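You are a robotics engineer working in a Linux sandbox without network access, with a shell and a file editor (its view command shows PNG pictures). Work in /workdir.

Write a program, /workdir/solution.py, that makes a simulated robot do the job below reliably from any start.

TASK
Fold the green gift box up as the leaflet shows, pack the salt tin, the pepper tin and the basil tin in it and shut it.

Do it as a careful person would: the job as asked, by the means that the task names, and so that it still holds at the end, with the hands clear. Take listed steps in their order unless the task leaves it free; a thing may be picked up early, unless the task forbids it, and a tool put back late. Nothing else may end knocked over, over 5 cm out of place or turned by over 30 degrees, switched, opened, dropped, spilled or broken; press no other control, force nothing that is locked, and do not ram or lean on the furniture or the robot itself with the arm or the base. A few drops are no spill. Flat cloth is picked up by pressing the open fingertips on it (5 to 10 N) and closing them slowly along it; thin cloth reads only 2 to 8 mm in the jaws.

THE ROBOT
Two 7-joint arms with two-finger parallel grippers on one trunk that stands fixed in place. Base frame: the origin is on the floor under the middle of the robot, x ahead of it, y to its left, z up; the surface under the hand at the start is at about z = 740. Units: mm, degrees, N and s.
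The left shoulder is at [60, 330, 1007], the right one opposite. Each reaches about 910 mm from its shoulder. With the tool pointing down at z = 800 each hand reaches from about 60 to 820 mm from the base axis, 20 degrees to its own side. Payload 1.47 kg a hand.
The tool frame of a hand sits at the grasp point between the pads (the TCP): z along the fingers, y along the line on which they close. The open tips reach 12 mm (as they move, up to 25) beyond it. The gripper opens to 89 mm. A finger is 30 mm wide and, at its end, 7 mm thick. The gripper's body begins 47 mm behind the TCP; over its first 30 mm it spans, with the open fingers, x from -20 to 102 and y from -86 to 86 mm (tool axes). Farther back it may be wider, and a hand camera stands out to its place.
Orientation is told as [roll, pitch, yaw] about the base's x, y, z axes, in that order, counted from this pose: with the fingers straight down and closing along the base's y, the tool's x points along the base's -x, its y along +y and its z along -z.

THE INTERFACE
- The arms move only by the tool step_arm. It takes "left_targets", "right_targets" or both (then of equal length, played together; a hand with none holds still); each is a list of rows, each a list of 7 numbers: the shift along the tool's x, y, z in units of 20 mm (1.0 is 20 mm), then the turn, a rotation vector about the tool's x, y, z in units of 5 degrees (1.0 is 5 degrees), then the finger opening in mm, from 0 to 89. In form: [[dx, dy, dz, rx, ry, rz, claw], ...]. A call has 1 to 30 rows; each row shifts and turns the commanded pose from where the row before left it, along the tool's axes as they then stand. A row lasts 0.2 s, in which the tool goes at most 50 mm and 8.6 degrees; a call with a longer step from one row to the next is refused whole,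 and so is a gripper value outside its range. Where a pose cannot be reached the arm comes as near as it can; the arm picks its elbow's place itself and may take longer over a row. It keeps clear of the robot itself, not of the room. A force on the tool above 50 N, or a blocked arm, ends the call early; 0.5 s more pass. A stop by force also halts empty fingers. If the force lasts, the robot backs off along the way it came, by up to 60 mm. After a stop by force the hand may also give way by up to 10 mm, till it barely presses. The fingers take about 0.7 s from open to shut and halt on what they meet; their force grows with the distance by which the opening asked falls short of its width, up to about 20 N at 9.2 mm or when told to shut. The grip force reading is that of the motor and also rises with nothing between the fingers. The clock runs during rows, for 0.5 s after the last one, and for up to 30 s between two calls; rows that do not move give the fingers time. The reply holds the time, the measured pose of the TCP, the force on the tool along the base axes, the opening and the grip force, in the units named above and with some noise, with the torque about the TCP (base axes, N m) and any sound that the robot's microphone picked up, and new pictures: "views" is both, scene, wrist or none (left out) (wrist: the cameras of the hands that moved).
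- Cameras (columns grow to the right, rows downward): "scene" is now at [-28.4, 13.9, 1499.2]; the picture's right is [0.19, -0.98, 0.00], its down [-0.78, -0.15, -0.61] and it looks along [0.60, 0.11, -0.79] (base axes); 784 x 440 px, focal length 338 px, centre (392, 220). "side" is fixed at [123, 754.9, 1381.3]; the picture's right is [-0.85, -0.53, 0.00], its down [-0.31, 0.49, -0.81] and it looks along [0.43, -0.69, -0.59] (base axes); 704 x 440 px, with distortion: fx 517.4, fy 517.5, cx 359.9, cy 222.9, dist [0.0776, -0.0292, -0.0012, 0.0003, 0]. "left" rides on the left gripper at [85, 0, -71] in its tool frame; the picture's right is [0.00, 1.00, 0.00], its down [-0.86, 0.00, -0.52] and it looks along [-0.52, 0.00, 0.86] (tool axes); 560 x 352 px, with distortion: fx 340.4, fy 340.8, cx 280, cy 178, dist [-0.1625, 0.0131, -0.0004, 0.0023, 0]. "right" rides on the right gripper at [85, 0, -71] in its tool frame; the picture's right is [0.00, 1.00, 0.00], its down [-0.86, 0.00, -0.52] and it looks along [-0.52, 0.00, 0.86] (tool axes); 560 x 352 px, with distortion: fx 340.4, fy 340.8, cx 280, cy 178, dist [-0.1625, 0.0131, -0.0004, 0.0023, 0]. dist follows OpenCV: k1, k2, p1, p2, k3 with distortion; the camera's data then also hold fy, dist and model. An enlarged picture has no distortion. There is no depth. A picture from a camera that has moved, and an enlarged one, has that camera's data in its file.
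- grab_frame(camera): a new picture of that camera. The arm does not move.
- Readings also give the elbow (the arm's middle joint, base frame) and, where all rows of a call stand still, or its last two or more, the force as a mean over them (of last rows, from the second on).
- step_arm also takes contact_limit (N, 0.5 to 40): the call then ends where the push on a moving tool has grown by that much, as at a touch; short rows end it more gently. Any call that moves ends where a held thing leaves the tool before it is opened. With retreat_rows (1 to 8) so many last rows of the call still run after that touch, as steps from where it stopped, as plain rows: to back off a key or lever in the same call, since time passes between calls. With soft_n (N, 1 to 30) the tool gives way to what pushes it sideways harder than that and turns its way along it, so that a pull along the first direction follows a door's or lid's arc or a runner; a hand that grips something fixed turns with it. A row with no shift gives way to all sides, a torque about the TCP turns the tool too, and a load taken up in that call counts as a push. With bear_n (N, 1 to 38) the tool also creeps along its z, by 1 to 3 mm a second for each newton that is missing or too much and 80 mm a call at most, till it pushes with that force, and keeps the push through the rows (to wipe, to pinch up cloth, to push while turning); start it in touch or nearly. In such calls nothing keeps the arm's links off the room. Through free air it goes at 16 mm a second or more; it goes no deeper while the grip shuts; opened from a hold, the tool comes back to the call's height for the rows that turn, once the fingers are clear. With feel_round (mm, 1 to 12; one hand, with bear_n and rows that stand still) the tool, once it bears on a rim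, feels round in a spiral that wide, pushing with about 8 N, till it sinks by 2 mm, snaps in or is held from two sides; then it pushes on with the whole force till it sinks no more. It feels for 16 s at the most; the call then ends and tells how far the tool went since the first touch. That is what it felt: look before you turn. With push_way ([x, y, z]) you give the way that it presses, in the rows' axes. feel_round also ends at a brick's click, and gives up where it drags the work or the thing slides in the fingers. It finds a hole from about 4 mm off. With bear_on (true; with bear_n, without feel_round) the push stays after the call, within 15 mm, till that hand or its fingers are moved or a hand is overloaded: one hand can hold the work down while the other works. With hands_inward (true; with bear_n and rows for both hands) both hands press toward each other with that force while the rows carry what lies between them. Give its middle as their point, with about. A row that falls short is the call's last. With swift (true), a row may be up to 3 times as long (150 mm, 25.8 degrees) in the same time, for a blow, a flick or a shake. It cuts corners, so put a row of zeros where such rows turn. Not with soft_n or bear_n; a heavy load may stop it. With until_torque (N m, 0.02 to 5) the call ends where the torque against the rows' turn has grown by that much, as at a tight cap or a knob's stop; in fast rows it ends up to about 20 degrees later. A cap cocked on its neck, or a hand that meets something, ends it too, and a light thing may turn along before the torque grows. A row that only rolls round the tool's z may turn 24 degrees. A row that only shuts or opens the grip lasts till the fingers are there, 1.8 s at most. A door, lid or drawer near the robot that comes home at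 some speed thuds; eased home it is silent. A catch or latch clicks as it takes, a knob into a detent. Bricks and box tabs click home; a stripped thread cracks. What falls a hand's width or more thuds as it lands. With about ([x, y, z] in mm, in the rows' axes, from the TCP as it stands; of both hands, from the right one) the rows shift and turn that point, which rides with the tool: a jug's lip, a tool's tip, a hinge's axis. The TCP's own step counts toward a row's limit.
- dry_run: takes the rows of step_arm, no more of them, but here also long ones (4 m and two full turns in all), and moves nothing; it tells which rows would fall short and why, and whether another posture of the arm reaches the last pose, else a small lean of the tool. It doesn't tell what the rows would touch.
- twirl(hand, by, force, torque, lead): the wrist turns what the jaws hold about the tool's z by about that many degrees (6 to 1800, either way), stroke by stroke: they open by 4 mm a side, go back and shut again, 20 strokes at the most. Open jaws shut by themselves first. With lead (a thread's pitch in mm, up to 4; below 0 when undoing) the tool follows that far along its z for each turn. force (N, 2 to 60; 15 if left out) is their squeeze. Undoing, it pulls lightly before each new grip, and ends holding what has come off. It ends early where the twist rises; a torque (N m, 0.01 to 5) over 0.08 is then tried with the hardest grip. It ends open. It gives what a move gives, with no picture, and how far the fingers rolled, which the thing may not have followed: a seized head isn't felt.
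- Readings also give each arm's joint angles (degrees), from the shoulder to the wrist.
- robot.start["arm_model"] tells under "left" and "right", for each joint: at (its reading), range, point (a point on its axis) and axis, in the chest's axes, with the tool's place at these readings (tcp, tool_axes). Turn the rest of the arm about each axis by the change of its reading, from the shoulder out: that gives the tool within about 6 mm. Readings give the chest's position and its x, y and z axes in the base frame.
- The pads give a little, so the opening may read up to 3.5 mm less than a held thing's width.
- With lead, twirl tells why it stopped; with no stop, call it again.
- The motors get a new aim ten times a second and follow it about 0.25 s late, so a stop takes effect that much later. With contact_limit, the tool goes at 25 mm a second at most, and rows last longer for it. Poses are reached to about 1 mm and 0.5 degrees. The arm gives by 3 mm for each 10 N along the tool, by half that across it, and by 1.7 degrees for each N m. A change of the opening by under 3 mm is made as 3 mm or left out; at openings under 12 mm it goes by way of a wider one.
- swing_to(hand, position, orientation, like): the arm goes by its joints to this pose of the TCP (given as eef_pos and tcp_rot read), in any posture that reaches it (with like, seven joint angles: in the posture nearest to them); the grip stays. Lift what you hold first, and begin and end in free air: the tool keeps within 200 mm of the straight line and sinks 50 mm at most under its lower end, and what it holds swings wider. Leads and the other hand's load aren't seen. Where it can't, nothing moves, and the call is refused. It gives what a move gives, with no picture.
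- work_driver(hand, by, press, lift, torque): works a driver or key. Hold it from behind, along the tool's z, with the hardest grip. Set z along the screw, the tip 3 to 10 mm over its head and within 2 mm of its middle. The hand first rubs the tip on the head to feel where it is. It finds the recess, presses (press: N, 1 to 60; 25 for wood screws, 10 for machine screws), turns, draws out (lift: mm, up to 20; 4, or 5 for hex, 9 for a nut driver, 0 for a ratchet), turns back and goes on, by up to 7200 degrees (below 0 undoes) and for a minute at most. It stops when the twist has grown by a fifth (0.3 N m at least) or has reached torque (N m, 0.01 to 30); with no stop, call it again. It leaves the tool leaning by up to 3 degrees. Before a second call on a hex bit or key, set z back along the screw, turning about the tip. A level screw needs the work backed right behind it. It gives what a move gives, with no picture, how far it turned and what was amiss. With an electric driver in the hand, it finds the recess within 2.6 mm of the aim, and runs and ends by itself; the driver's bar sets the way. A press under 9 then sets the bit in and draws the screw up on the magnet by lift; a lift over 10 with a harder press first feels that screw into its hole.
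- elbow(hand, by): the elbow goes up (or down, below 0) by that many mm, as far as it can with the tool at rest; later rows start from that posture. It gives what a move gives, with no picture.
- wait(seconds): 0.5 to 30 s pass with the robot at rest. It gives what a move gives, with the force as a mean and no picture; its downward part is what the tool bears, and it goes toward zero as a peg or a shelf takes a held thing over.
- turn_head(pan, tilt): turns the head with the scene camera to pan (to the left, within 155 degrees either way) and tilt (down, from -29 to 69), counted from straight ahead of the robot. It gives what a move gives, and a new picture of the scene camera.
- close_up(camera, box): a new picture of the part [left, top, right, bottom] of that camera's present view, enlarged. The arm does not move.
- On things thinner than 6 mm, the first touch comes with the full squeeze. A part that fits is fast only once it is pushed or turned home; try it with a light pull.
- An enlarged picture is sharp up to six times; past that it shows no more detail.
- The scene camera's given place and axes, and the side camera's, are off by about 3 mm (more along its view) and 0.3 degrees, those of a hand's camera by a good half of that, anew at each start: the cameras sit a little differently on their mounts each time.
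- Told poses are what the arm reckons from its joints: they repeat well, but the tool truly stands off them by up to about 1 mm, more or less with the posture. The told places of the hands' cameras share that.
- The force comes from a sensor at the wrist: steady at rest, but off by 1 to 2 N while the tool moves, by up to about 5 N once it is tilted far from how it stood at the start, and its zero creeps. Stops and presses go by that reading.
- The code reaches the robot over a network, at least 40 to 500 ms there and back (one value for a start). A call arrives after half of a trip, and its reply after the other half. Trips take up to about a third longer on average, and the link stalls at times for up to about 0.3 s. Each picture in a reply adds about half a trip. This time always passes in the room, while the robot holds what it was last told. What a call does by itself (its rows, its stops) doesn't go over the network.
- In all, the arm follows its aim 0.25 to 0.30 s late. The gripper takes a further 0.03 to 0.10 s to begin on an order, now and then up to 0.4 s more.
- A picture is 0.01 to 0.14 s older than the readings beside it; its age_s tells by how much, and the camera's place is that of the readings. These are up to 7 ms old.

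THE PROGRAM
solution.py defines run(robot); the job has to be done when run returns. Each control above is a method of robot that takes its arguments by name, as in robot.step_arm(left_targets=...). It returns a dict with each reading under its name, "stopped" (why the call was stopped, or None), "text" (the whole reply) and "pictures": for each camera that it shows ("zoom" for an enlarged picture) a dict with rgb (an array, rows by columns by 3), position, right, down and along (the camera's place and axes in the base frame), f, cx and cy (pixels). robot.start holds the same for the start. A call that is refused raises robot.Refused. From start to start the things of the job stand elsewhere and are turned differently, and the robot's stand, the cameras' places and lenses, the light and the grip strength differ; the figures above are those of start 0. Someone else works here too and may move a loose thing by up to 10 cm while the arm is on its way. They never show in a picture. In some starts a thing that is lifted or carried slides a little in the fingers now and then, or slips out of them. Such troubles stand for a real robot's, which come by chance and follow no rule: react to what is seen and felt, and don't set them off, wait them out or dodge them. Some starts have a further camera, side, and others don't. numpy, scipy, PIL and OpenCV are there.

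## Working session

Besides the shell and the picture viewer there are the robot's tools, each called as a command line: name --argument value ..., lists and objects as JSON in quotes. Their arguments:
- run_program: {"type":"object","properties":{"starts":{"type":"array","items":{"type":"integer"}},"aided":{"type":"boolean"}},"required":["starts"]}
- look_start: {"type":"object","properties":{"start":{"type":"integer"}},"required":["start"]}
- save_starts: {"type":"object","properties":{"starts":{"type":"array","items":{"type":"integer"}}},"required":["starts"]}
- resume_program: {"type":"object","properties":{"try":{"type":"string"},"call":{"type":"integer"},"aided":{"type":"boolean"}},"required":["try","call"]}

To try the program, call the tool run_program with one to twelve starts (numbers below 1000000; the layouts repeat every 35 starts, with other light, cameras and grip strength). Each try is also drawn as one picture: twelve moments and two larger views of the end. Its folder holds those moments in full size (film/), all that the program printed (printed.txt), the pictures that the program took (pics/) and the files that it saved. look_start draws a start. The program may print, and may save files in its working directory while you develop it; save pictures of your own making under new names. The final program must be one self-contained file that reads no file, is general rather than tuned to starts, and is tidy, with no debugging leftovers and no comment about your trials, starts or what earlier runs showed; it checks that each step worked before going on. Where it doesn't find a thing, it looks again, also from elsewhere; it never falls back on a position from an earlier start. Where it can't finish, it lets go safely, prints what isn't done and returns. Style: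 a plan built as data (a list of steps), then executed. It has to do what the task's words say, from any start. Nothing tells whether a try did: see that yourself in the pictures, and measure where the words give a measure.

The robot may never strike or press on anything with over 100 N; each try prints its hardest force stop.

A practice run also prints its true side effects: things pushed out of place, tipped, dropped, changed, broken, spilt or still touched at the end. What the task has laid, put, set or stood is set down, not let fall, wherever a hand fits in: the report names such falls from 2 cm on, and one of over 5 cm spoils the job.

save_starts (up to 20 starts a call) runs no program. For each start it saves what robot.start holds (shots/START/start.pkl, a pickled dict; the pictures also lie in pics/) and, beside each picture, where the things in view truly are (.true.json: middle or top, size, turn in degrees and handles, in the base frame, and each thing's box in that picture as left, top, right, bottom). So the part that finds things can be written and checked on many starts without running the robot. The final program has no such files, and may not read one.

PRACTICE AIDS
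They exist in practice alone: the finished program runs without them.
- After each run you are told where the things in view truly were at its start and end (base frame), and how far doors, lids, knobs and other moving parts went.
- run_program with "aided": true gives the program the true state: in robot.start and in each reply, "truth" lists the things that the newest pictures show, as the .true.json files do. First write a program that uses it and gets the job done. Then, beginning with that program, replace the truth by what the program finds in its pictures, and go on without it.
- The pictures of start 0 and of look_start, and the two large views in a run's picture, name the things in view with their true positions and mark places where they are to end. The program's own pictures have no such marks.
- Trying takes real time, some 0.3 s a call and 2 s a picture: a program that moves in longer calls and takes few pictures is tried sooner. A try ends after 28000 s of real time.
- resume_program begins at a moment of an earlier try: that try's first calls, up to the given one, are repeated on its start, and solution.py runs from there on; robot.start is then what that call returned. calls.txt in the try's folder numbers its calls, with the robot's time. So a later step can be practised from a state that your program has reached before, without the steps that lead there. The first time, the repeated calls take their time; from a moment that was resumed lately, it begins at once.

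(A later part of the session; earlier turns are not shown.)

```bash
cd /workdir; cat src/e_table.py src/h_plan.py
```

```text
# ---------------------------------------------------------------- moving tins

TIN_OPENING = 60


def nearer_hand(place):
    return LEFT if place.y > 0 else RIGHT


def tin_grip(hand, place, pitch=0):
    """The grip across a tin on the table, the hand pitched toward its camera's side."""
    yaw = wrap(place.yaw + SIGN[hand] * 60, 180) - SIGN[hand] * 60
    return table_pose(hand, place.points(Z * 2.5), from_rpy(0, -pitch, yaw), 40).opened(28)


def cramped(job, tin):
    """Whether another tin or the folded box leaves the open fingers no room beside a tin."""
    place = job.tins[tin]
    u, v, _ = job.place.local(place.origin)
    return (any(apart(place, job.tins[other]) < 70 for other in TINS if other != tin)
            or bool(job.latched) and abs(u) < 180 and abs(v - 20) < 170)


def drag_tin(arms, hand, pose, offset):
    """Sets the shut fingertips on a tin's top at a pose, and draws the tin along."""
    arms.approach(hand, pose.moved(Z * 28).backed(90), 200)
    arms.move(hand, pose.moved(Z * 28), step=20)
    if not arms.touch_down(hand, pose, 2.5, slow_from=26):
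        raise Trouble(f"the {hand} hand found no tin under it")
    arms.press(hand, 5)
    arms.move(hand, arms.aim[hand].moved(offset), step=5, bear_n=5, push_way=arms.downward(hand))
    arms.shift(hand, Z * 20, step=10)
    arms.move(hand, arms.aim[hand].backed(90))


def pick_tin(job, hand, tin, pitch=0):
    """Finds a tin anew with the hand's camera from close above it, and lifts it."""
    arms = job.arms
    for _ in range(3):
        expected = job.tins[tin]
        arms.approach(hand, tin_grip(hand, expected, pitch).backed(100).opened(TIN_OPENING), 200)
        view = job.hand_view(hand)
        place = spot_tin(view, tin, (expected.x - 130, expected.x + 130, expected.y - 130, expected.y + 130))
        place = place and fit_tin(view, tin, place)
        job.tins[tin] = place or expected
        if not place or cramped(job, tin):
            raise Trouble(f"the {tin} tin is not where it was")
        if apart(place, expected) < 20:
            break
    arms.take(hand, tin_grip(hand, place, pitch), TIN_OPENING, 30, 0, ONE_TIN)
    arms.shift(hand, Z * 35, step=15)
    arms.check_hold(hand, ONE_TIN)


def set_down(arms, hand, pose, gap):
    """Lowers a held tin till it touches, and lets go of it."""
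    arms.check_hold(hand, ONE_TIN)
    arms.move(hand, pose.moved(Z * 20).opened(arms.aim[hand].gap), step=20)
    arms.check_hold(hand, ONE_TIN)
    arms.touch_down(hand, arms.aim[hand].moved(-Z * 20), 3.5)
    arms.grip(hand, gap)
    arms.shift(hand, Z * 25, step=12)


def clearance(tin, points):
    outside = np.maximum(abs(tin.local(points)[:, :2]) - TIN_SIZE[:2] / 2, 0)
    return np.linalg.norm(outside, axis=1).min()


def free_spot(job, hand, tin, busy):
    """The nearest spot in easy reach that is clear of the busy points and of the other tins."""
    front, left, right = job.table
    others = [job.tins[other] for other in TINS if other != tin and other not in job.packed]
    spots = [Place(x, y, 0) for x in span(front + 55, front + 410, 15) for y in span(right + 40, left - 40, 10)]
    for margin in (28, 14):
        for spot in sorted(spots, key=lambda spot: apart(spot, job.tins[tin])):
            if (nearer_hand(spot) == hand and 305 < norm(from_shoulder(hand, spot)) < 690
                    and all(apart(spot, other) > 95 for other in others) and clearance(spot, busy) > margin):
                return spot
    raise Trouble(f"there is no room for the {tin} tin")


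def park_tin(job, tin, busy):
    """Takes a tin to a free spot; one that cannot be gripped where it lies is dragged there."""
    arms, place = job.arms, job.tins[tin]
    hand = nearer_hand(place)
    goal = free_spot(job, hand, tin, busy)
    if cramped(job, tin):
        side = Side(hand, place._replace(yaw=0))
        top = table_pose(hand, place.points(Z * TIN_SIZE[2]), side.lean(0, 22), 0)
        drag_tin(arms, hand, top, goal.origin - place.origin)
        goal = goal._replace(yaw=place.yaw)
    else:
        pick_tin(job, hand, tin)
        arms.move(hand, tin_grip(hand, goal).moved(Z * 35), step=25)
        set_down(arms, hand, tin_grip(hand, goal), TIN_OPENING)
    job.tins[tin] = goal
    arms.lift(hand, 120)


# ---------------------------------------------------------------- moving the flat blank

NOTCH = vec(134.5, 55, 0)


def turning_place(table, yaw):
    rim = Place(0, 0, yaw).points(BLANK_RIM)
    return Place(min(570, table.front + 200, table.front + 440 - rim[:, 0].max()), table.work.y - 60 * sin(yaw), yaw)


def cage_poses(hand, places, diagonal, slack):
    """Shut fingers in a notch between an ear and a side wall, going and turning with the blank."""
    toward = vec(1, diagonal, 0)
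    toward *= -SIGN[hand] * np.sign(places[0].axes[1] @ (toward * NOTCH))
    turn = -SIGN[hand] * (places[-1].yaw - places[0].yaw)
    yaw = -SIGN[hand] * np.clip(65, -10 - min(turn, 0), 135 - max(turn, 0))
    axes = places[0].axes.T @ from_rpy(0, 0, yaw)
    spot = toward * (NOTCH + abs(axes[:, :2]) @ (16, 6.3) + slack)
    return [table_pose(hand, place.points(spot), place.axes @ axes, 0) for place in places]


def next_leg(table, start, goal):
    """The diagonal to cage the blank by, and the places to which that hold takes it."""
    legs = []
    for diagonal in (1, -1):
        slant = wrap(start.yaw + 24 * diagonal, 180)
        turn = np.clip(slant + wrap(-start.yaw), -70, 70) - slant
        left_over = abs(wrap(start.yaw + turn))
        way = [turning_place(table, yaw) for yaw in wrap(start.yaw) + span(0, turn, 10) if abs(yaw) > 25]
        way = np.array([start._replace(yaw=wrap(start.yaw)), *way, *([goal] if left_over < 1 else [])])
        places = [Place(*way[0])]
        for a, b in zip(way, way[1:]):
            count = int(max(norm(b[:2] - a[:2]) / 12, abs(b[2] - a[2]) / 3)) + 2
            places += [Place(*values) for values in np.linspace(a, b, count)[1:]]
        cost = left_over + 5 * max(0, abs(slant) - 70) + abs(slant) / 100
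        for hand in HANDS:
            spot = cage_poses(hand, [start], diagonal, 14)[0].point
            cost += 2 * max(0, table.front - spot[0]) + max(0, norm(from_shoulder(hand, spot)) - 720)
        legs.append((cost, diagonal, places))
    return min(legs)[1:]


def busy_points(job):
    """Points of the table that the blank will sweep or the hands will need while folding."""
    table, place = job.table, job.place
    points = [table.work.points([(u, v, 0) for u in span(-232, 232, 25) for v in span(-230, 55, 25)]),
              table.flat.points(BLANK_RIM)]
    for _ in range(3):
        diagonal, places = next_leg(table, place, table.flat)
        for step in places[::2]:
            points += [step.points(BLANK_RIM), step.points([(153 * u, 73 * u * diagonal, 0) for u in (-1, 1)])]
        place = places[-1]
    return np.vstack(points)


def tins_in_the_way(job):
    busy = busy_points(job)
    return [tin for tin in TINS if clearance(job.tins[tin], busy) < 6]


def make_room(job):
    busy = busy_points(job)
    for tin in tins_in_the_way(job):
        park_tin(job, tin, busy)


def room_made(job):
    job.look()
    job.find_tins(TINS)
    return not tins_in_the_way(job)


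def shift_blank(job, goal):
    """Cages the blank between two fingertips and slides it a leg of the way to its goal."""
    arms, slack = job.arms, 8 if job.calibrated else 14
    diagonal, places = next_leg(job.table, job.place, getattr(job.table, goal))
    ways = {hand: [cage_poses(hand, places, diagonal, (u, slack, 0))[0] for u in (slack, 2)]
            + cage_poses(hand, places, diagonal, 2) for hand in HANDS}
    arms.play({hand: [way[0].moved(Z * 90), way[0].moved(Z * 30)] for hand, way in ways.items()}, loose=True)
    for hand, way in ways.items():
        if arms.touch_down(hand, way[0], 2):
            height = arms.aim[hand].point[2] - way[0].point[2]
            if height > 8:
                raise Trouble(f"the {hand} hand met something beside the blank")
            ways[hand] = [pose.moved(Z * (height - 0.8)) for pose in way]
    arms.play(ways, loose=True)
    arms.play({hand: [arms.aim[hand].moved(Z * 80)] for hand in HANDS}, loose=True)
    job.place = places[-1]


def blank_placed(job, goal):
    job.look()
    return apart(job.place, getattr(job.table, goal)) < (10 if job.calibrated else 25) and abs(wrap(job.place.yaw)) < 4


# ---------------------------------------------------------------- the plan

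Step = namedtuple("Step", "name action check arguments before_retry", defaults=[(), ()])
TRIES = 4


def stands(ranges):
    """A check that looks whether each named crease stands within its (low, high) angles."""
    def check(job, *_):
        job.look(ranges)
        return all(low <= job.angles[name] <= high for name, (low, high) in ranges.items())
    return check


def ears_stand(job, hand):
    return stands({f"{hand} {wall} ear": EAR_RANGE for wall in ("front", "back")})(job)


def side_creased(job, hand):
    job.look([f"{hand} {part}" for part in ("outer", "top", "inner")])
    return job.angles[f"{hand} outer"] > 35


def side_latched(job, hand):
    if hand in job.latched:
        job.look(["lid"])
    else:
        side_creased(job, hand)
    return hand in job.latched


LINE_UP = Step("line the tins up in the box", line_up, lambda job: not strays(job))
REOPEN = Step("open the lid again", open_lid, stands({"lid": (-45, 0)}), (RIGHT,))
PLAN = [
    Step("find the blank and the tins", survey, lambda job: len(job.tins) == len(TINS)),
    Step("move tins out of the way", make_room, room_made),
    Step("turn the blank square", shift_blank, blank_placed, ("flat",)),
    Step("check the head camera against the hands'", calibrate, lambda job: job.calibrated),
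    Step("pull the blank to the edge", shift_blank, blank_placed, ("edge",)),
    Step("fold the front wall up", fold_front, stands({"front": (76, 105)})),
    Step("fold the back wall up", fold_back, stands({"back": (72, 100), "lid": (-45, 45)})),
    Step("fold the left ears in", fold_ears, ears_stand, (LEFT,)),
    Step("fold the right ears in", fold_ears, ears_stand, (RIGHT,)),
    Step("fold the right side up", crease_side, side_creased, (RIGHT,)),
    Step("fold the left side up and latch it", latch_first_side, side_latched, (LEFT,)),
    Step("open the lid wide", bend_lid_back, stands({"lid": (-30, -8)}), (RIGHT,)),
    Step("latch the right side", latch_second_side, side_latched, (RIGHT,)),
    Step("fold the lid's right wing", fold_wing, stands({"right wing": (85, 110)}), (RIGHT,)),
    Step("fold the lid's left wing", fold_wing, stands({"left wing": (85, 110)}), (LEFT,)),
    Step("fold the tuck flap", fold_tuck, stands({"tuck": (50, 90), "lid": (-45, 0)}), (RIGHT,)),
    *[step for tin in TINS for step in (Step(f"pack the {tin} tin", pack_tin, tin_packed, (tin,)), LINE_UP)],
    Step("shut the lid", shut_lid, stands({"lid": (86, 100), "tuck": (-10, 90)}), (LEFT,), (REOPEN, LINE_UP)),
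]


def let_go(arms):
    """Sets down or lets go of whatever is held, and draws the hands back along their fingers."""
    for hand in HANDS:
        arms.aim[hand] = aim = arms.measured(hand, arms.aim[hand].gap)
        holding = arms.gap(hand) > aim.gap + ONE_CARD[0]
        if holding and arms.gap(hand) > ONE_TIN[0]:
            arms.shift(hand, Z * (TABLE_Z + 20 - aim.point[2]), contact_limit=3, loose=True)
        if holding:
            arms.grip(hand, arms.opening[hand])
    for hand in HANDS:
        if arms.aim[hand].point[2] < TABLE_Z + 260:
            arms.move(hand, arms.aim[hand].backed(85), step=15, loose=True)


def worked(job, step):
    """Takes the hands clear and checks a step; None where that cannot be seen."""
    for _ in range(2):
        try:
            job.arms.rest(*HANDS)
            return step.check(job, *step.arguments)
        except Trouble as trouble:
            print(f"Could not check '{step.name}': {trouble}")
    return None


def carry_out(job, step):
    """Does a step, and again from what is then seen, till its check holds."""
    for attempt in range(TRIES):
        if attempt and not all(carry_out(job, repair) for repair in step.before_retry):
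            break
        try:
            step.action(job, *step.arguments)
        except Trouble as trouble:
            print(f"Trouble in '{step.name}': {trouble}")
            with contextlib.suppress(Trouble):
                let_go(job.arms)
        outcome = worked(job, step)
        if outcome is None or outcome:
            return bool(outcome)
    return False


def run(robot):
    job = Job(robot)
    for number, step in enumerate(PLAN):
        if not carry_out(job, step):
            print("Not done: " + "; ".join(left.name for left in PLAN[number:]))
            return
    print("The box is folded, packed and shut.")
```

```bash
cd /workdir; cat src/g_lid.py; cat dev/x4.py; cat dev/build.py; ls dev
```

```text
# ---------------------------------------------------------------- the lid's flaps

LID_HINGE = vec(0, 52.5, 64)


def lid_axes(angle):
    """Along the lid and its inward normal, at an angle that is 0 upright and 90 shut."""
    return vec(0, -sin(angle), cos(angle)), vec(0, -cos(angle), -sin(angle))


def tuck_grip(side, lid, tuck, out):
    """The grip on the tuck flap from its free edge, the fingertips out mm from its crease."""
    along, flap = lid_axes(lid)[0], lid_axes(lid + tuck)[0]
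    return side.pose(LID_HINGE + X * 25 + along * 105 + flap * out, side.tool(-flap - X * tan(22), -X))


def fold_wing(job, hand):
    """Sweeps a wing inward with level fingers while the other hand holds the lid by its top."""
    arms, holder, lid = job.arms, OTHER[hand], job.angles["lid"]
    centre_box(job)
    side = job.side(hand)
    along, inward = lid_axes(lid)

    def pose_at(angle):
        flap, facing = X * cos(angle) + inward * sin(angle), inward * cos(angle) - X * sin(angle)
        tip = LID_HINGE + X * 77 + along * 60 + flap * 38 - facing * CARD / 2
        return side.pose(tip, side.tool(-X, along), facing=facing)

    arms.take(holder, tuck_grip(job.side(holder), lid, 0, -6), 50, 82, 0)
    arms.approach(hand, pose_at(-22).moved(side.way(50, 0, 0)), 230)
    arms.bend(hand, pose_at, -22, job.top_angle(f"{hand} wing", 149, 90), 70)
    arms.shift(hand, side.way(70, 0, 0))
    arms.rest(hand)
    arms.release(holder, 40, 82)


def fold_tuck(job, hand):
    arms, holder = job.arms, OTHER[hand]
    centre_box(job)
    side, other, lid, start = job.side(hand), job.side(holder), job.angles["lid"], job.angles["tuck"]
    top = min(job.top_angle("tuck", 118, 62), 130)

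    def pose_at(angle):
        return tuck_grip(side, np.interp(angle, (max(start, 30), top), (lid, 93 - top)), angle, 20)

    arms.hold_down(holder, other.pose((85.5, -10, 65.6), other.lean(20, 35), facing=-Z), 18, 160)
    arms.take(hand, pose_at(start), 50, 55, 250)
    arms.bend(hand, pose_at, start, top, 65, dwell=3)
    arms.release(hand, 40, 55)
    job.angles["tuck"] = 60
    arms.rest(hand)
    arms.shift(holder, Z * 25, step=6)


# ---------------------------------------------------------------- packing

PITCH = 12
SET_DOWN_AT = (-25, 25, 0)


def pack_tin(job, tin):
    """Sets a tin down near the box's middle, where the hand has room."""
    arms = job.arms
    centre_box(job)
    job.find_tins([name for name in TINS if name not in job.packed])
    hand = nearer_hand(job.tins[tin])
    grip = tin_grip(hand, job.tins[tin], PITCH)
    if cramped(job, tin) or not arms.reaches(hand, grip.backed(100), grip):
        park_tin(job, tin, job.place.points([(u, v, 0) for u in span(-190, 190, 25) for v in span(-250, 300, 25)]))
    pick_tin(job, hand, tin, PITCH)
    side, spot = job.side(hand), SIGN[hand] * SET_DOWN_AT[len(job.packed)]

    def pose_at(u, v, height, gap):
        return side.pose((u, v, height), side.lean(0, 0, -PITCH), 40).opened(gap)

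    def way_in(gap):
        """From the hand's own side, past the wing, over the wall and down."""
        return pose_at(210, -23, 89, gap), pose_at(spot, -23, 89, gap), pose_at(spot, -1, 54, gap)

    arms.approach(hand, way_in(28)[0], 60)
    arms.check_hold(hand, ONE_TIN)
    arms.move(hand, *way_in(28)[1:], step=25)
    set_down(arms, hand, pose_at(spot, 2, 9, 28), 44)
    arms.move(hand, *way_in(44)[::-1], step=25)


def look_inside(job):
    """Finds the tins that are in the open box; tells where they lie in its frame, from left to right."""
    job.look()
    view, (x, y, _), spots = job.box_view(job.place), job.place, []
    for tin in TINS:
        place = spot_tin(view, tin, (x - 55, x + 55, y - 85, y + 85), CARD)
        place = place and fit_tin(view, tin, place, CARD)
        if place and (abs(job.place.local(place.origin)[:2]) < (75, 50)).all():
            job.tins[tin] = place
            job.packed.add(tin)
            spots.append(job.place.local(place.origin))
    return sorted(spots, key=lambda spot: spot[0])


def tin_packed(job, tin):
    look_inside(job)
    return tin in job.packed


def strays(job):
    """Packed tins that are in the way of the next tin or of the lid's flaps, with where they belong."""
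    spots, result = look_inside(job), []
    for rank, spot in enumerate(spots):
        u, v, _ = spot
        if len(job.packed) == len(TINS):
            goal, fine = np.clip(u, -41, 41), abs(u) < 49
        else:
            way = np.sign(u) if len(spots) == 1 else 2 * rank - 1
            goal, fine = 53 * way, u * way > 48
        if not fine or v < -8:
            result.append((spot, vec(goal, 3, 0)))
    return result


def line_up(job):
    for spot, goal in strays(job):
        hand = RIGHT if spot[0] + goal[0] > 0 else LEFT
        side, u = job.side(hand), SIGN[hand] * spot[0]
        top = (u - np.clip(u / 5, 0, 10), np.clip(-16, spot[1] - 24, spot[1]), CARD + TIN_SIZE[2])
        drag_tin(job.arms, hand, side.pose(top, side.lean(0, -8, -20), facing=-Z), job.place.axes @ (goal - spot))
        job.arms.rest(hand)


# ---------------------------------------------------------------- shutting

def lid_fingers(side, lid, radius, lean=0, gap=89):
    """One finger on the lid's back, radius from its crease, and the other toward the robot."""
    along, inward = lid_axes(lid)
    tip = LID_HINGE - X * 20 + along * radius + inward * 0.5 - vec(0, cos(lean), sin(lean)) * gap / 2
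    return side.pose(tip, side.lean(90, 0, -lean), gap)


def lid_pinch(side, lid, tuck):
    """The fingers squeezing the lid and its tuck flap toward each other like a V."""
    (along, inward), (flap, under) = lid_axes(lid), lid_axes(lid + tuck)
    across = along * (105 - 72) + flap * 40 - (under + inward) * 0.5
    return lid_fingers(side, lid, 72, np.degrees(np.arctan2(-across[2], -across[1])), norm(across))


def shut_lid(job, hand):
    """Tips the lid forward, bends the tuck flap in behind the front wall, and presses the lid home.

    The other hand's fingertip keeps the box from sliding, first in front of it, then behind it.
    """
    arms, helper = job.arms, OTHER[hand]
    centre_box(job)
    side, other = job.side(hand), job.side(helper)
    front_stop = other.pose((62, -55.3, 54), other.lean(65, 62, -30), facing=Y)
    back_stop = other.pose((50, 54, 35), other.lean(115, 55, 35), facing=-Y)

    def off(stop, u, v):
        return stop.moved(other.way(u, v, u / 9))

    def tipping(lid):
        return lid_fingers(side, lid, np.interp(lid, (-30, 0, 50), (104, 94, 72)), np.interp(lid, (30, 55), (0, -12)))

    start = min(job.angles["lid"] - 14, 40)
    arms.approach(helper, off(front_stop, 60, -25), 150)
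    arms.move(helper, off(front_stop, 0, -25), front_stop, step=12)
    arms.approach(hand, tipping(start), 250)
    arms.move(hand, *map(tipping, span(start, 55, 5)), step=12)
    arms.move(helper, off(front_stop, 0, -25), off(front_stop, 90, -35), off(back_stop, 90, 20), off(back_stop, 0, 20))
    arms.move(helper, back_stop, step=8)
    arms.move(hand, *[lid_fingers(side, 55 - 6 * t, 72, -12 - 6 * t, 89 - 23 * t) for t in np.linspace(0, 1, 9)])
    arms.move(hand, *[lid_pinch(side, 49, tuck) for tuck in (*span(61, 122, 7), 122)], step=12)
    arms.move(hand, *[lid_pinch(side, lid, min(122, 183 - lid)) for lid in (52, 55, 58, 61, 64, 67, 67)], step=12)
    arms.move(hand, *[lid_fingers(side, 67, 72, 36 * (1 - t), 42 + 28 * t) for t in np.linspace(0, 1, 10)])
    arms.move(hand, *[lid_fingers(side, lid, 76, gap=70) for lid in span(68, 91, 2)], step=12)
    arms.wait(3)
    arms.move(hand, *[lid_fingers(side, lid, 76, gap=70) for lid in (88, 84, 78, 70, 60)], step=12)
    job.angles.update({"lid": 90, "tuck": 90})
    arms.move(helper, off(back_stop, 0, 20), off(back_stop, 90, 20))


def open_lid(job, hand):
    """Sweeps a half shut lid open with level fingers, from under its tuck flap or rubbing on its face."""
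    arms, holder = job.arms, OTHER[hand]
    side, other = job.side(hand), job.side(holder)

    def pose_at(lid):
        along, inward = lid_axes(lid)
        tip = LID_HINGE + X * 61 + along * 99.5 + inward * 11
        return side.pose(tip, side.lean(0, 62, -15), facing=lid_axes(lid + 115)[1])

    if job.angles["lid"] > 0:
        arms.hold_down(holder, other.pose((87, -45, 65.6), other.lean(0, 55), facing=-Z), 22, 160)
        arms.approach(hand, pose_at(76).moved(side.way(60, -15, 0)), 120)
        arms.move(hand, pose_at(76).moved(side.way(0, -15, 0)), pose_at(76), step=8)
        arms.bend(hand, pose_at, 76, -42, -16, dwell=3)
        arms.shift(hand, side.way(70, 0, 10), step=10)
        job.angles.update(lid=-16, tuck=65)
        arms.rest(hand)
        arms.shift(holder, Z * 25, step=6)

_move = Arms.move
def experiment(job):
    def move(self, hand, *poses, **o):
        if traceback.extract_stack()[-2].name == "pack_tin" and poses[0].gap == 28 and len(job.packed) in DROPS:
            u = DROPS.pop(len(job.packed)); side = job.side(hand)
            _move(self, hand, side.pose((u, -23, 89), side.lean(0, 0, -PITCH), 40).opened(28), step=25)
            self.grip(hand, 46); log("STEP DROP", u)
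        return _move(self, hand, *poses, **o)
    Arms.move = move
    for step in PLAN[16:LAST + 1]:
        log("STEP", step.name)
        if not carry_out(job, step): print("FAILED", step.name); return
    print("ok")
"""build.py            final program
build.py dev [LAST]                dev hook, from the start
build.py dev LAST RUN FIRST        dev hook, resumed at step FIRST of RUN (prints the call to resume from)"""
import sys, glob, pickle
s = "".join(open(f).read() for f in sorted(glob.glob("/workdir/src/*.py")))
a = sys.argv[1:]
if a:
    if len(a) > 1: s += f"\nLAST = {a[1]}\n"
    if len(a) > 2:
        d = glob.glob(f"/workdir/runs/{a[2]}*")[0]
        call, st = pickle.load(open(d + "/states.pkl", "rb"))[int(a[3])]
        s += f"FIRST, OFFSET, STATE = {a[3]}, {call}, {st!r}\n"; print("resume", d.split("/")[-1], call)
    s += open("/workdir/dev/hook.py").read()
open("/workdir/solution.py", "w").write(s); compile(s, "solution.py", "exec")
build.py
cl.py
e1.py
e10.py
e11.py
e12.py
e13.py
e14.py
e15.py
e16.py
e17.py
e18.py
e19.py
e2.py
e20.py
e21.py
e22.py
e23.py
e24.py
e25.py
e26.py
e27.py
e28.py
e29.py
e3.py
e4.py
e5.py
e6.py
e7.py
e8.py
e9.py
geo.py
hook.py
inb2.py
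inbox.py
jumps.py
k2.py
kin.py
lat.sh
layouts.pkl
lib0.py
lib1.py
mont.py
off.py
ov.py
pr.sh
r1.py
reach.py
refit.py
relook.py
s_back.py
s_ears.py
s_edge.py
s_front.py
s_lid.py
s_shift.py
s_side.py
s_tin.py
st.sh
sub.py
t1.py
t2.py
t3.py
t4.py
t5.py
t6.py
tr.sh
util.py
v1.py
v2.py
v3.py
v4.py
v5.py
walk.py
x.sh
x1.py
x2.py
x3.py
x4.py
y.sh
```

```bash
cd /workdir; cat src/f_fold.py; cat dev/hook.py 2>/dev/null | head -120
```

```text
# ---------------------------------------------------------------- front wall, back wall and ears

def fold_front(job):
    """Gets a fingertip under the jutting front wall and bends it over while the floor is held."""
    arms, holder, side = job.arms, job.side(LEFT), job.side(RIGHT)

    def pose_at(angle):
        along, inward = vec(0, -cos(angle), sin(angle)), vec(0, sin(angle), cos(angle))
        if angle < 56:
            edge = vec(35, -54, CARD / 2) + along * 62.5 - inward * CARD / 2
            return side.pose(edge + 24 * vec(0, sin(25), -cos(25)), side.lean(90, 12, -25),
                             facing=(0, cos(25), sin(25)))
        tip = vec(35, -54, CARD / 2) + along * np.interp(angle, (55, 90), (40, 50)) - inward * CARD / 2
        return side.pose(tip, side.lean(90, 12, np.interp(angle, (55, 110), (-35, -17))), facing=Y)

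    start = max(0, job.angles["front"] - 20) if job.angles["front"] > 45 else 0
    arms.hold_down(LEFT, holder.pose((15, 25, CARD), holder.lean(90, 20, 25), facing=-Z), 22, 120)
    arms.approach(RIGHT, pose_at(start).moved(side.way(0, -18, -9)), 60)
    arms.move(RIGHT, pose_at(start).moved(-Z * 9), step=10)
    arms.bend(RIGHT, pose_at, start, job.top_angle("front", 155, 88), 60)
    arms.rest(RIGHT)
    arms.shift(LEFT, Z * 25, step=6)


def front_grip(side, wall=90, out=30):
    """The grip on the front wall, from above and leant out to the hand's side."""
    up = vec(0, -cos(wall), sin(wall))
    return side.pose(vec(38, -54, CARD / 2) + up * 33, side.tool(-up * cos(out) - X * sin(out), -X))


def hold_front(job, hand, goal=None, out=30):
    """Takes the front wall, sets it upright and slides the box by it to a place."""
    arms = job.arms
    arms.take(hand, front_grip(job.side(hand), job.angles["front"], out), 40, 55, 140)
    job.place = goal or job.table.work
    arms.move(hand, front_grip(job.side(hand), 90, out).moved(Z), front_grip(job.side(hand), 90, out), step=15)
    arms.check_hold(hand, ONE_CARD)


def centre_box(job):
    """Brings the box back to its place if it has been moved."""
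    if apart(job.place, job.table.work) > 25 or abs(wrap(job.place.yaw)) > 8:
        hand = nearer_hand(job.place)
        hold_front(job, hand, out=0)
        job.arms.release(hand, 30, 70)
        job.arms.rest(hand)
        job.look()


def lid_hinge(wall, pull=0):
    """Where the lid's crease is, as (v, z), with the back wall at an angle."""
    return vec(54 + 63 * cos(wall) - pull, CARD / 2 + 63 * sin(wall))


def wing_grip(side, hinge, slope, skew):
    """The grip on a flat lid wing from the side, skewed toward the lid's top; the lid rises at slope."""
    along = vec(0, cos(slope), sin(slope))
    return side.pose(vec(88, *hinge) + along * 55, side.tool(-X * cos(skew) - along * sin(skew), along))


def upright_grip(side, wall, lid, skew=30):
    return wing_grip(side, lid_hinge(wall), wall + lid, skew)


def hold_wing(job, hand):
    job.arms.take(hand, upright_grip(job.side(hand), job.angles["back"], job.angles["lid"]), 85, 87, 230)


def lift_back(job):
    """Rolls the box so that a wing comes off the table, takes it, and draws the back wall up."""
    arms, wall, lid = job.arms, job.angles["back"], job.angles["lid"]
    most = min(28, 28 - wall / 2)
    hold_front(job, LEFT, job.table.flat, out=0)

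    def side(hand, roll):
        return Side(hand, rolled(job.place, LEFT, min(roll, most), 135))

    grip = upright_grip(side(RIGHT, most), wall, lid, 0)
    arms.approach(RIGHT, grip.backed(87).opened(60), 200)
    arms.call("elbow", hand=RIGHT, by=100)
    arms.move(LEFT, *[front_grip(side(LEFT, roll), out=0) for roll in span(4, most, 4)])
    arms.check_hold(LEFT, ONE_CARD)
    arms.slide_on(RIGHT, grip)
    way = [(28 - 22 * t, vec(-54 + 171 * cos(16.4 * t), CARD / 2 + 171 * sin(16.4 * t)), 28 * t)
           for t in np.linspace(0.15, 1, 7)]
    way += [(6, vec(v, 49.6), slope) for v, slope in ((104, 31), (98, 36), (94, 44), (91, 52))]
    way += [(max(0, 18.5 - angle / 4), lid_hinge(angle, 2.5) + (0, 1), angle + 8) for angle in range(56, 93, 6)]
    way = [row for row in way if row[2] >= wall + lid]
    arms.play({LEFT: [front_grip(side(LEFT, roll), out=0) for roll, _, _ in way],
               RIGHT: [wing_grip(side(RIGHT, roll), hinge, slope, 0) for roll, hinge, slope in way]}, step=15)
    arms.check_hold(RIGHT, ONE_CARD)
    arms.grip(RIGHT, 13)
    arms.move(RIGHT, upright_grip(job.side(RIGHT), 92, 8).opened(13))
    arms.grip(RIGHT, 0)
    arms.check_hold(RIGHT, ONE_CARD)
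    arms.release(LEFT, 30, 50)
    arms.shift(LEFT, job.side(LEFT).way(200, -60, 40))
    job.angles.update(back=92, lid=8)


def fold_back(job):
    """Bends the back wall over by the lid's wing, the elbow low so that the wrist can roll that far."""
    arms = job.arms
    if job.angles["back"] < 40:
        lift_back(job)
    else:
        centre_box(job)
        hold_wing(job, RIGHT)
    side, start, lid = job.side(RIGHT), job.angles["back"], job.angles["lid"]
    arms.set_elbow(RIGHT, 410)
    arms.bend(RIGHT, lambda wall: upright_grip(side, wall, np.interp(wall, (start, 140), (lid, 4))),
              start, min(job.top_angle("back", 142, 80), 150), 90, dwell=20)
    arms.check_hold(RIGHT, ONE_CARD)
    arms.release(RIGHT, 70, 87)


def fold_ear(job, hand, wall, first_top):
    """Sweeps an ear inward with the shut fingers; the back one is reached from under the wing."""
    arms, side, name = job.arms, job.side(hand), f"{hand} {wall} ear"
    toward, stand = (1, job.angles["back"]) if wall == "back" else (-1, 90)
    up, inward = vec(0, toward * cos(stand), sin(stand)), vec(0, -toward * sin(stand), cos(stand))

    def pose_at(angle):
        along, facing = X * cos(angle) + inward * sin(angle), inward * cos(angle) - X * sin(angle)
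        u, v, _ = vec(85, toward * 54, 0) + up * 20 + along * 36 - facing * CARD / 2
        axes = (side.lean(30, np.interp(angle, (20, 50), (50, 35)), -22) if wall == "back"
                else side.lean(90, 8, np.interp(angle, (0, 90, 130), (-12, 0, 8))))
        return side.pose((u, v, 20), axes, facing=facing)

    start, aside = (-25, side.way(60, 0, 30)) if wall == "back" else (-48, 0)
    arms.approach(hand, pose_at(start).moved(aside), 170)
    arms.bend(hand, pose_at, start, job.top_angle(name, first_top, 88), 70)
    arms.shift(hand, side.way(30, 0, 0))
    arms.shift(hand, side.way(50, 0, 90))


EAR_RANGE = (78, 100)


def fold_ears(job, hand):
    hold_front(job, OTHER[hand])
    for wall, first_top in (("back", 156), ("front", 148)):
        if job.angles[f"{hand} {wall} ear"] < EAR_RANGE[0]:
            fold_ear(job, hand, wall, first_top)
    job.arms.rest(hand)
    job.arms.release(OTHER[hand], 30, 75)


# ---------------------------------------------------------------- the double side walls

SIDE_HINGE = vec(88.3, 0, CARD / 2)


def side_finger(side, point, facing, lean, gap, back=0):
    """The upper finger's leading edge at a point, the hand leant outward and toward the robot."""
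    upper, shaft = vec(-cos(lean), 0, sin(lean)), vec(sin(lean), 0, cos(lean))
    tip = point - upper * (gap / 2 + 6.5 * (upper @ facing > 0)) + shaft * 16 * sin(back) + Y * (4 + 0.7 * back)
    return side.pose(tip, side.lean(0, lean) @ turn_about(Y, -back), gap)


def lifting(side, angle):
    """Shut fingers under the far end of the whole side, which stands at an angle."""
    along, inward = vec(cos(angle), 0, sin(angle)), vec(-sin(angle), 0, cos(angle))
    end = SIDE_HINGE + along * 131 - inward * CARD / 2
    tip = end - 27 * (vec(sin(45), 0, cos(45)) if angle < 45 else along)
    return side_finger(side, tip, inward, np.interp(angle, (45, 80), (45, 60)), 0)


def curling(side, angle):
    """One finger keeps the outer wall upright while the other turns the inner wall in by angle."""
    top = np.interp(angle, (0, 80), (0, 66))
    along, inward = vec(-sin(angle), 0, cos(angle)), vec(-cos(angle), 0, -sin(angle))
    tip = (SIDE_HINGE + Z * 63 + vec(-sin(top), 0, cos(top)) * 6.9
           + along * np.interp(angle, (90, 170), (36, 46)) - inward * CARD / 2)
    lean = min(60, 90 - angle / 2)
    gap = (89.6 - tip[0]) / cos(lean) if angle >= 60 else 70
    return side_finger(side, tip, inward, lean, gap, np.interp(angle, (10, 80), (0, 30)))


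def straddling(side, u):
    """Wide open fingers about a creased side that has sprung back, the lower one at u."""
    return side_finger(side, vec(u - 62.2, 0, 100), -Z, 45, 88, 30)


def wall_grip(side, gap=0, height=22):
    return side.pose((85, 25, height), side.lean(0, 0, -30), gap)


def hold_wall(job, hand):
    job.arms.take(hand, wall_grip(job.side(hand)), 30, 75, 200, DOUBLE_WALL)


def raise_side(job, hand, held_at):
    """Stands a side up. To get under a flat one, the other hand, holding at held_at, tilts the box."""
    arms, side, holder = job.arms, job.side(hand), OTHER[hand]
    if job.angles[f"{hand} outer"] > 35:
        arms.approach(hand, straddling(side, 140).moved(side.way(40, 0, 40)), 200)
        arms.move(hand, straddling(side, 140), straddling(side, 90), curling(side, 100), step=15)
        return
    start = min(max(15, job.angles[f"{hand} outer"] - 10), 20)
    arms.approach(hand, lifting(side, start).moved(side.way(25, 0, 8)), 140)
    arms.move(holder, *[held_at(Side(holder, rolled(job.place, holder, roll, 89))) for roll in (3, 6, 9, 11)])
    arms.move(hand, lifting(side, start), step=15)
    arms.move(holder, *[held_at(Side(holder, rolled(job.place, holder, roll, 89))) for roll in (8, 4, 0)])
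    arms.move(hand, *[lifting(side, angle) for angle in span(20, 90, 5)])
    arms.move(hand, *[curling(side, angle) for angle in (0, 0, *span(0, 100, 10))], step=10)


def curl(job, hand, start, end):
    job.arms.move(hand, *[curling(job.side(hand), angle) for angle in span(start, end, 8)], step=10)


def leave_sprung(job, hand):
    side = job.side(hand)
    job.arms.move(hand, straddling(side, 90), straddling(side, 140), step=20)
    job.arms.shift(hand, side.way(50, 0, 60))


def crease_side(job, hand):
    """Creases a side's three folds, so that it stays up and can be taken again from above."""
    hold_front(job, OTHER[hand])
    raise_side(job, hand, front_grip)
    curl(job, hand, 100, 168)
    job.arms.wait(3)
    curl(job, hand, 168, 100)
    leave_sprung(job, hand)
    job.angles.update({f"{hand} outer": 50, f"{hand} top": 50, f"{hand} inner": 45})
    job.arms.rest(hand)
    job.arms.release(OTHER[hand], 30, 75)


def press_home(job, hand):
    """Curls the inner wall in and presses the double wall down till both its tabs have clicked.

    The palm sets the tabs on the floor, a squeeze slides them to their slots, and as the fingers
    loosen again the whole push goes into them.
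    """
    arms, side = job.arms, job.side(hand)
    for push in (30, 34, 37):
        wanted = arms.clicks + 2
        curl(job, hand, 100, 172)
        arms.move(hand, *[wall_grip(side, 14, 25)] * 2, step=4)
        for force, gap, rows in ((15, 14, 8), (4, 14, 3), (4, 4, 4), (push, 4, 5), (push, 14, 7)):
            arms.press(hand, force, gap, rows)
        arms.move(hand, wall_grip(side, 14), step=4)
        if arms.clicks >= wanted:
            break
        curl(job, hand, 172, 100)
    else:
        leave_sprung(job, hand)
        raise Trouble(f"the {hand} wall's tabs did not click")
    arms.release(hand, 26, 100)
    home = ["front", "back"] + [name for name in PANELS if name.startswith(hand) and "wing" not in name]
    job.angles.update(dict.fromkeys(home, 90))
    job.loose -= set(home)
    job.latched.add(hand)


def latch_first_side(job, hand):
    """Creases a side and latches it while the other hand holds a wing.

    The back wall leans out at first, so that its ear stands up and makes the inner crease take
    most of the bend; then it is set upright, and the side closes over the ear.
    """
    arms, holder = job.arms, OTHER[hand]
    centre_box(job)
    hold_wing(job, holder)
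    wall, lid = min(job.angles["back"], 76), job.angles["lid"]
    arms.move(holder, upright_grip(job.side(holder), wall, lid), step=8)
    raise_side(job, hand, lambda side: upright_grip(side, wall, lid))
    curl(job, hand, 100, 165)
    curl(job, hand, 165, 100)
    arms.move(holder, upright_grip(job.side(holder), 91, 2), step=5)
    arms.check_hold(holder, ONE_CARD)
    press_home(job, hand)
    arms.rest(hand)
    arms.release(holder, 70, 87)


def latch_second_side(job, hand):
    centre_box(job)
    hold_wall(job, OTHER[hand])
    raise_side(job, hand, wall_grip)
    press_home(job, hand)
    job.arms.rest(hand)
    job.arms.release(OTHER[hand], 26, 100)


def bend_lid_back(job, hand):
    """Bends the lid back, out of the way of the hands."""
    arms = job.arms
    centre_box(job)
    side = job.side(hand)
    hold_wall(job, OTHER[hand])
    hold_wing(job, hand)
    top = job.top_angle("lid", -40, -16)
    arms.bend(hand, lambda lid: upright_grip(side, 90, lid), job.angles["lid"], top, -16, dwell=3)
    arms.release(hand, 60, 87)
    arms.rest(hand)
    arms.release(OTHER[hand], 26, 100)


# ================================================================ DEV HOOK (never in the final program)
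import pickle, time, traceback
FIRST, LAST = globals().get("FIRST", 0), globals().get("LAST", 99)
TRUE_NAMES = {"front": "front wall", "back": "back wall", "lid": "lid", "tuck": "tuck flap"}
for _s in HANDS:
    TRUE_NAMES.update({f"{_s} front ear": f"{_s} front ear", f"{_s} back ear": f"{_s} back ear", f"{_s} outer": f"{_s} outer wall",
                       f"{_s} top": f"{_s} wall top", f"{_s} inner": f"{_s} inner wall", f"{_s} wing": f"{_s} lid wing"})
SHORT = {n: "".join(w[0] for w in n.split()) if " " in n else n[:2] for n in TRUE_NAMES}
SHORT["lid"] = "LID"
LOG = open("trace.txt", "w")
TRUTH, FRESH, COUNT = {}, set(), [0]
def log(*a): print(*a, file=LOG, flush=True)
def note(rep):
    if rep.get("truth"):
        FRESH.clear()
    for t in rep.get("truth") or []:
        n = t["name"].replace("green gift box ", "").replace("green gift box", "box"); TRUTH[n] = t; FRESH.add(n)
def true_place():
    t = TRUTH.get("box"); return t and Place(*t["centre"][:2], wrap(t["yaw"] + 90))
def true_angles(): return {n: TRUTH[k]["now"] for n, k in TRUE_NAMES.items() if k in TRUTH and "now" in TRUTH[k]}
def r1(v): return np.round(np.array(v, float), 1).tolist()
_call = Arms.call
def call(self, control, **k):
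    COUNT[0] += 1
    if COUNT[0] > globals().get("MAX_CALLS", 1100) or (self.reading.get("time_s") or 0) > 2000: raise SystemExit("dev limit")
    try: rep = _call(self, control, **k)
    except Trouble as e:
        log(f"  [{COUNT[0]}] {control} REFUSED {e}"); raise
    note(rep)
    st = [f.name for f in traceback.extract_stack()[:-1] if f.name not in ("call", "play", "move", "run", "carry_out", "worked", "<module>", "shift", "_run_code", "_run_module_as_main")][-2:]
    hs = [h for h in HANDS if f"{h}_targets" in k or k.get("hand") == h]
    ex = [l[max(0, l.find("(row")):][:110] for l in rep["text"].split("\n") if "short" in l or "heard" in l]
    if control in ("step_arm", "swing_to", "wait", "elbow"):
        ta = true_angles()
        log(f"  [{COUNT[0]}] t={rep.get('time_s')} {'/'.join(st)} " + " ".join(
            f"{h[0].upper()} p={np.round(rep[h+'_eef_pos']).astype(int).tolist()} F={np.round(rep[h+'_wrist_force']).astype(int).tolist()} g={rep[h+'_finger_gap']}" + (f" q={np.round(rep[h+'_joint angles']).astype(int).tolist()}" if hs else "") for h in (hs or HANDS)),
            (rep["stopped"] or "")[:60], *ex, "|", " ".join(f"{SHORT[n]}={a:.{int(n[-3:] in ('top', 'ner', 'ter'))}f}" for n, a in ta.items() if abs(a) > 1.5 and TRUE_NAMES[n] in FRESH),
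            ("@%d,%d,%d" % true_place() + ("^%d/%d" % (TRUTH["box"]["centre"][2] - 741, TRUTH["box"]["tilt"]) if TRUTH["box"]["tilt"] or TRUTH["box"]["centre"][2] > 741 else "")) if "box" in FRESH else "")
    else: log(f"  [{COUNT[0]}] {control}", *ex)
    return rep
Arms.call = call
_look = Job.look
LOOKS = []
def look(self, moved=()):
    t0 = time.process_time(); before = (self.place and tuple(self.place), dict(self.angles), set(self.loose))
    try: _look(self, moved)
    finally:
        tp, ta = true_place(), true_angles()
        LOOKS.append(dict(call=COUNT[0], before=before, moved=list(moved), place=tuple(self.place), angles=dict(self.angles), tp=tp and tuple(tp), ta=ta,
                          err=self.head_error, fresh=set(FRESH)))
        pickle.dump(LOOKS, open("looks.pkl", "wb"))
        log(f"LOOK [{COUNT[0]}] {r1(self.place)} err={tp and r1([self.place.x-tp.x, self.place.y-tp.y, wrap(self.place.yaw-tp.yaw)])}",
            " ".join(f"{SHORT[n]}={self.angles[n]:.0f}/{ta.get(n, np.nan):.0f}{'' if TRUE_NAMES[n] in FRESH else '?'}" for n in TRUE_NAMES if n in self.loose), f"{time.process_time()-t0:.1f}s",
            *([r1(tp.local(TRUTH[t + " tin"]["centre"])[:2]) + [round(wrap(TRUTH[t + " tin"]["yaw"] - tp.yaw, 180))] + ([TRUTH[t + " tin"]["tilt"], TRUTH[t + " tin"]["centre"][2] - 740] if TRUTH[t + " tin"]["tilt"] or TRUTH[t + " tin"]["centre"][2] > 753 else []) for t in TINS] if "tuck" in self.loose else []))
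Job.look = look
_fit_tin = fit_tin
def fit_tin(view, tin, near, floor=0.0):
    p = _fit_tin(view, tin, near, floor); t = TRUTH.get(tin + " tin")
    log(f"TIN {tin} {p and r1(p)} err={p and t and r1([p.x-t['centre'][0], p.y-t['centre'][1], wrap(p.yaw-t['yaw'],180)])}")
    return p
def run(robot):
    note(robot.start); job = Job(robot)
    if FIRST:
        state = pickle.loads(STATE); job.__dict__.update(state)
        job.table, job.place = Table(*job.table), Place(*job.place); job.tins = {k: v and Place(*v) for k, v in job.tins.items()}
        job.head = View(job.arms.call("grab_frame", camera="scene")["pictures"]["scene"])
        COUNT[0] += OFFSET; job.packed = set(job.packed)
        if "experiment" in globals(): return experiment(job)
    states = {}
    for number, step in enumerate(PLAN):
        if not FIRST <= number <= LAST + 1: continue
        st = {k: v for k, v in job.__dict__.items() if k not in ("arms", "head")}
        st.update(table=job.table and tuple(job.table), place=job.place and tuple(job.place), tins={k: v and tuple(v) for k, v in job.tins.items()})
        states[number] = (COUNT[0], pickle.dumps(st)); pickle.dump(states, open("states.pkl", "wb"))
        if number > LAST: break
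        log(f"STEP {number} {step.name} (call {COUNT[0]}) table={job.table and r1(job.table)}")
        if not carry_out(job, step):
            print("Not done:", number, step.name); log("FAILED"); return
    tp = true_place(); log("TINS", [r1(tp.local(TRUTH[t + " tin"]["centre"])) for t in TINS], {SHORT[k]: round(v) for k, v in true_angles().items()})
    log("END", COUNT[0]); print("ok", COUNT[0])
```

```bash
cd /workdir; ls runs/077_start52 runs/082* | head -40; grep -l "held thing" runs/*/trace.txt | wc -l; for f in $(grep -l "held thing" runs/0[67]*/trace.txt); do echo $f; grep -h "held thing" $f | grep -E "pack_tin|park_tin|pick_tin|set_down" | cut -c1-170; done 2>/dev/null | head -60
```

```text
runs/077_start52:
calls.txt
film
film.png
looks.pkl
pics
printed.txt
solution.py
states.pkl
trace.txt

runs/082_start52:
calls.txt
film
film.png
looks.pkl
pics
printed.txt
solution.py
trace.txt
26
runs/066_start5/trace.txt
runs/067_start5/trace.txt
runs/068_start5/trace.txt
runs/069_start10/trace.txt
runs/069_start14/trace.txt
runs/071_start10/trace.txt
runs/073_start10/trace.txt
runs/074_start0/trace.txt
runs/075_start13/trace.txt
runs/075_start15/trace.txt
runs/075_start17/trace.txt
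runs/075_start3/trace.txt
runs/075_start36/trace.txt
runs/075_start39/trace.txt
runs/075_start51/trace.txt
runs/077_start37/trace.txt
runs/077_start40/trace.txt
  [38] t=49.0 park_tin/pick_tin R p=[342, -253, 802] F=[0, 0, 0] g=28.1 q=[-104, 33, 111, 161, -48, 43, -81] stopped in row 3 (right hand): the held thing left the tool; 
runs/077_start41/trace.txt
runs/077_start43/trace.txt
runs/077_start44/trace.txt
runs/077_start45/trace.txt
runs/077_start46/trace.txt
  [422] t=955.3 pack_tin R p=[461, -119, 854] F=[0, 1, 0] g=28.1 q=[-57, 40, 90, 135, -63, 53, -107] stopped in row 3 (right hand): the held thing left the tool; | fr=90 
runs/077_start47/trace.txt
runs/077_start49/trace.txt
  [389] t=907.3 pack_tin/pick_tin R p=[628, -242, 803] F=[-1, 0, 0] g=27.9 q=[-34, 44, 55, 105, -58, 56, -83] stopped in row 3 (right hand): the held thing left the tool;
runs/077_start52/trace.txt
  [436] t=925.8 pack_tin R p=[454, -15, 852] F=[0, 0, 0] g=28.1 q=[-31, 44, 81, 122, -65, 60, -97] stopped in row 7 (right hand): the held thing left the tool; heard: thu
runs/077_start54/trace.txt
```

```bash
cd /workdir; cat dev/cl.py; cat dev/y.sh dev/tr.sh dev/st.sh; cat dev/ov.py | head -40
```

```text
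import glob
exec("".join(open(f).read() for f in sorted(glob.glob("/workdir/src/*.py"))))
def fill(P,d=3):
    P=np.array(P[:,:2],np.float32); lo,hi=P.min(0),P.max(0)
    G=[(u,v) for u in np.arange(lo[0],hi[0],d) for v in np.arange(lo[1],hi[1],d) if cv2.pointPolygonTest(P,(float(u),float(v)),False)>=0]
    for a,b in zip(P,np.roll(P,1,0)): G+=list(np.linspace(a,b,int(np.linalg.norm(b-a)/d)+2))
    return np.c_[np.array(G),np.full(len(G),1.3)]
PTS={k:fill(p.outline) for k,p in PANELS.items()}
def parts(g):
    e=24.6-tip_reach(g); w=g/2; B={}
    for s in(1,-1):
        y=lambda a,b:tuple(sorted((s*a,s*b)))
        B['tip%d'%s]=((-16,16),y(w,w+6.5),(e,e+40)); B['kn%d'%s]=((-16,16),y(w+2,w+17),(e+40,e+55)); B['link%d'%s]=((-12,12),y(w*.5+5,50+.4*g),(55,78))
    B.update(body=((-22,22),(-52,52),(72,105)),body2=((-37,37),(-52,52),(105,175)),cam=((68,102),(-17,17),(78,112)),brk=((22,85),(-8,8),(100,125)),bump=((-55,-20),(-25,25),(105,145)),wrist=((-45,45),(-45,45),(175,300)))
    return B
BOX=Place(490,0,0)
def built(**k):
    A={n:90 for n in PANELS if n!='floor'}; A.update(lid=-16,tuck=62); A.update(k); return A
def clear(pose,A,n=4,place=BOX):
    p,R,g=pose; out={}
    for k,(Q,t) in panel_frames(place,A).items():
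        L=(PTS[k]@Q.T+t-p)@R; L[:,2]=24.6-L[:,2]
        for nm,bx in parts(g).items():
            bx=np.array(bx); d=np.maximum(bx[:,0]-L,L-bx[:,1]); d=np.linalg.norm(np.maximum(d,0),axis=1)+np.minimum(d.max(1),0)
            key=(k,nm.rstrip('-1')); out[key]=min(out.get(key,99),round(float(d.min())-1.3))
    for nm,bx in parts(g).items():
        C=np.array([(x,y,24.6-s) for x in bx[0] for y in bx[1] for s in bx[2]]); out['table',nm]=round((C@R.T+p)[:,2].min()-740)
    return " ".join(f"{k[0]}/{k[1]}:{v}" for k,v in sorted(out.items(),key=lambda kv:kv[1])[:n])
def wrist(pose): return np.round(pose.point-pose.axes[:,2]*275).astype(int).tolist()
#!/bin/bash
# y.sh [from,to] : the latest run's trace, short
d=$(ls -d /workdir/runs/${2:-*} | tail -1); basename $d
grep -vE "close_up$|rest(/lift)? [LR]|^TIN |grab_frame$" $d/trace.txt | sed -E 's/ q=\[[^]]*\]//g; s/ t=[0-9.]*//; s/ (lfe|lbe|rfe|rbe|lo|lt|li|rt|ri|ro|fr|ba)=[-0-9.]*//g; s/stopped in row.*tool;/HELD/; s/stopped in row ([0-9]+).*changed/TOUCH\1/; s/, /,/g; s/^ +//' | sed -n "${1:-1,60}p" | cut -c1-${3:-160}
#!/bin/bash
# tr.sh RUN [pattern] [width] [lines]: summary of a run's trace
for d in /workdir/runs/$1*; do echo "== $(basename $d)"; grep -E "${2:-^[A-Z]|REFUSED|short|heard}" $d/trace.txt | cut -c1-${3:-190} | head -${4:-60}; done
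#!/bin/bash
# st.sh RUN STEP [from,to lines] [width] [keepq]
d=$(ls -d /workdir/runs/$1 | head -1); echo "== $(basename $d)"
awk -v s=$2 '/^STEP /{f=($2==s)} f' $d/trace.txt | { if [ -z "$5" ]; then sed -E 's/ q=\[[^]]*\]//g'; else cat; fi; } | sed -E 's/ t=[0-9.]*//; s/stopped in row ([0-9]+) \([a-z]* hand\): /STOP\1 /; s/, /,/g' | sed -n "${3:-1,40}p" | cut -c1-${4:-170}
import glob,json,pickle,time,sys
exec("".join(open(f).read() for f in sorted(glob.glob('/workdir/src/*.py'))))
from PIL import Image
def load(f):
    f=f.replace('.png',''); c=json.load(open(f+'.json')); c['rgb']=np.array(Image.open(f+'.png').convert('RGB')); return c
def overlay(pic,match,place,angles,col=(255,0,255)):
    im=pic['rgb'].copy() if isinstance(pic,dict) else pic
    for name,(turn,shift) in panel_frames(place,angles).items():
        cv2.polylines(im,[match.view.polygon(PANELS[name].outline@turn.T+shift)],True,col,1,cv2.LINE_AA,shift=4)
    return im
def run_pics(run):
    """call number -> picture file, for a run with a trace"""
    d=glob.glob(f'/workdir/runs/{run}*')[0]
    calls=[int(m[1]) for l in open(d+'/trace.txt') for m in [re.match(r'\s+\[(\d+)\] (close_up|grab_frame|turn_head)(?! REF)',l)] if m]
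    fs=sorted(glob.glob(d+'/pics/*.png'),key=lambda f:int(f.split('/')[-1].split('_')[0]))
    return d,dict(zip(calls[::-1],fs[::-1]))
```

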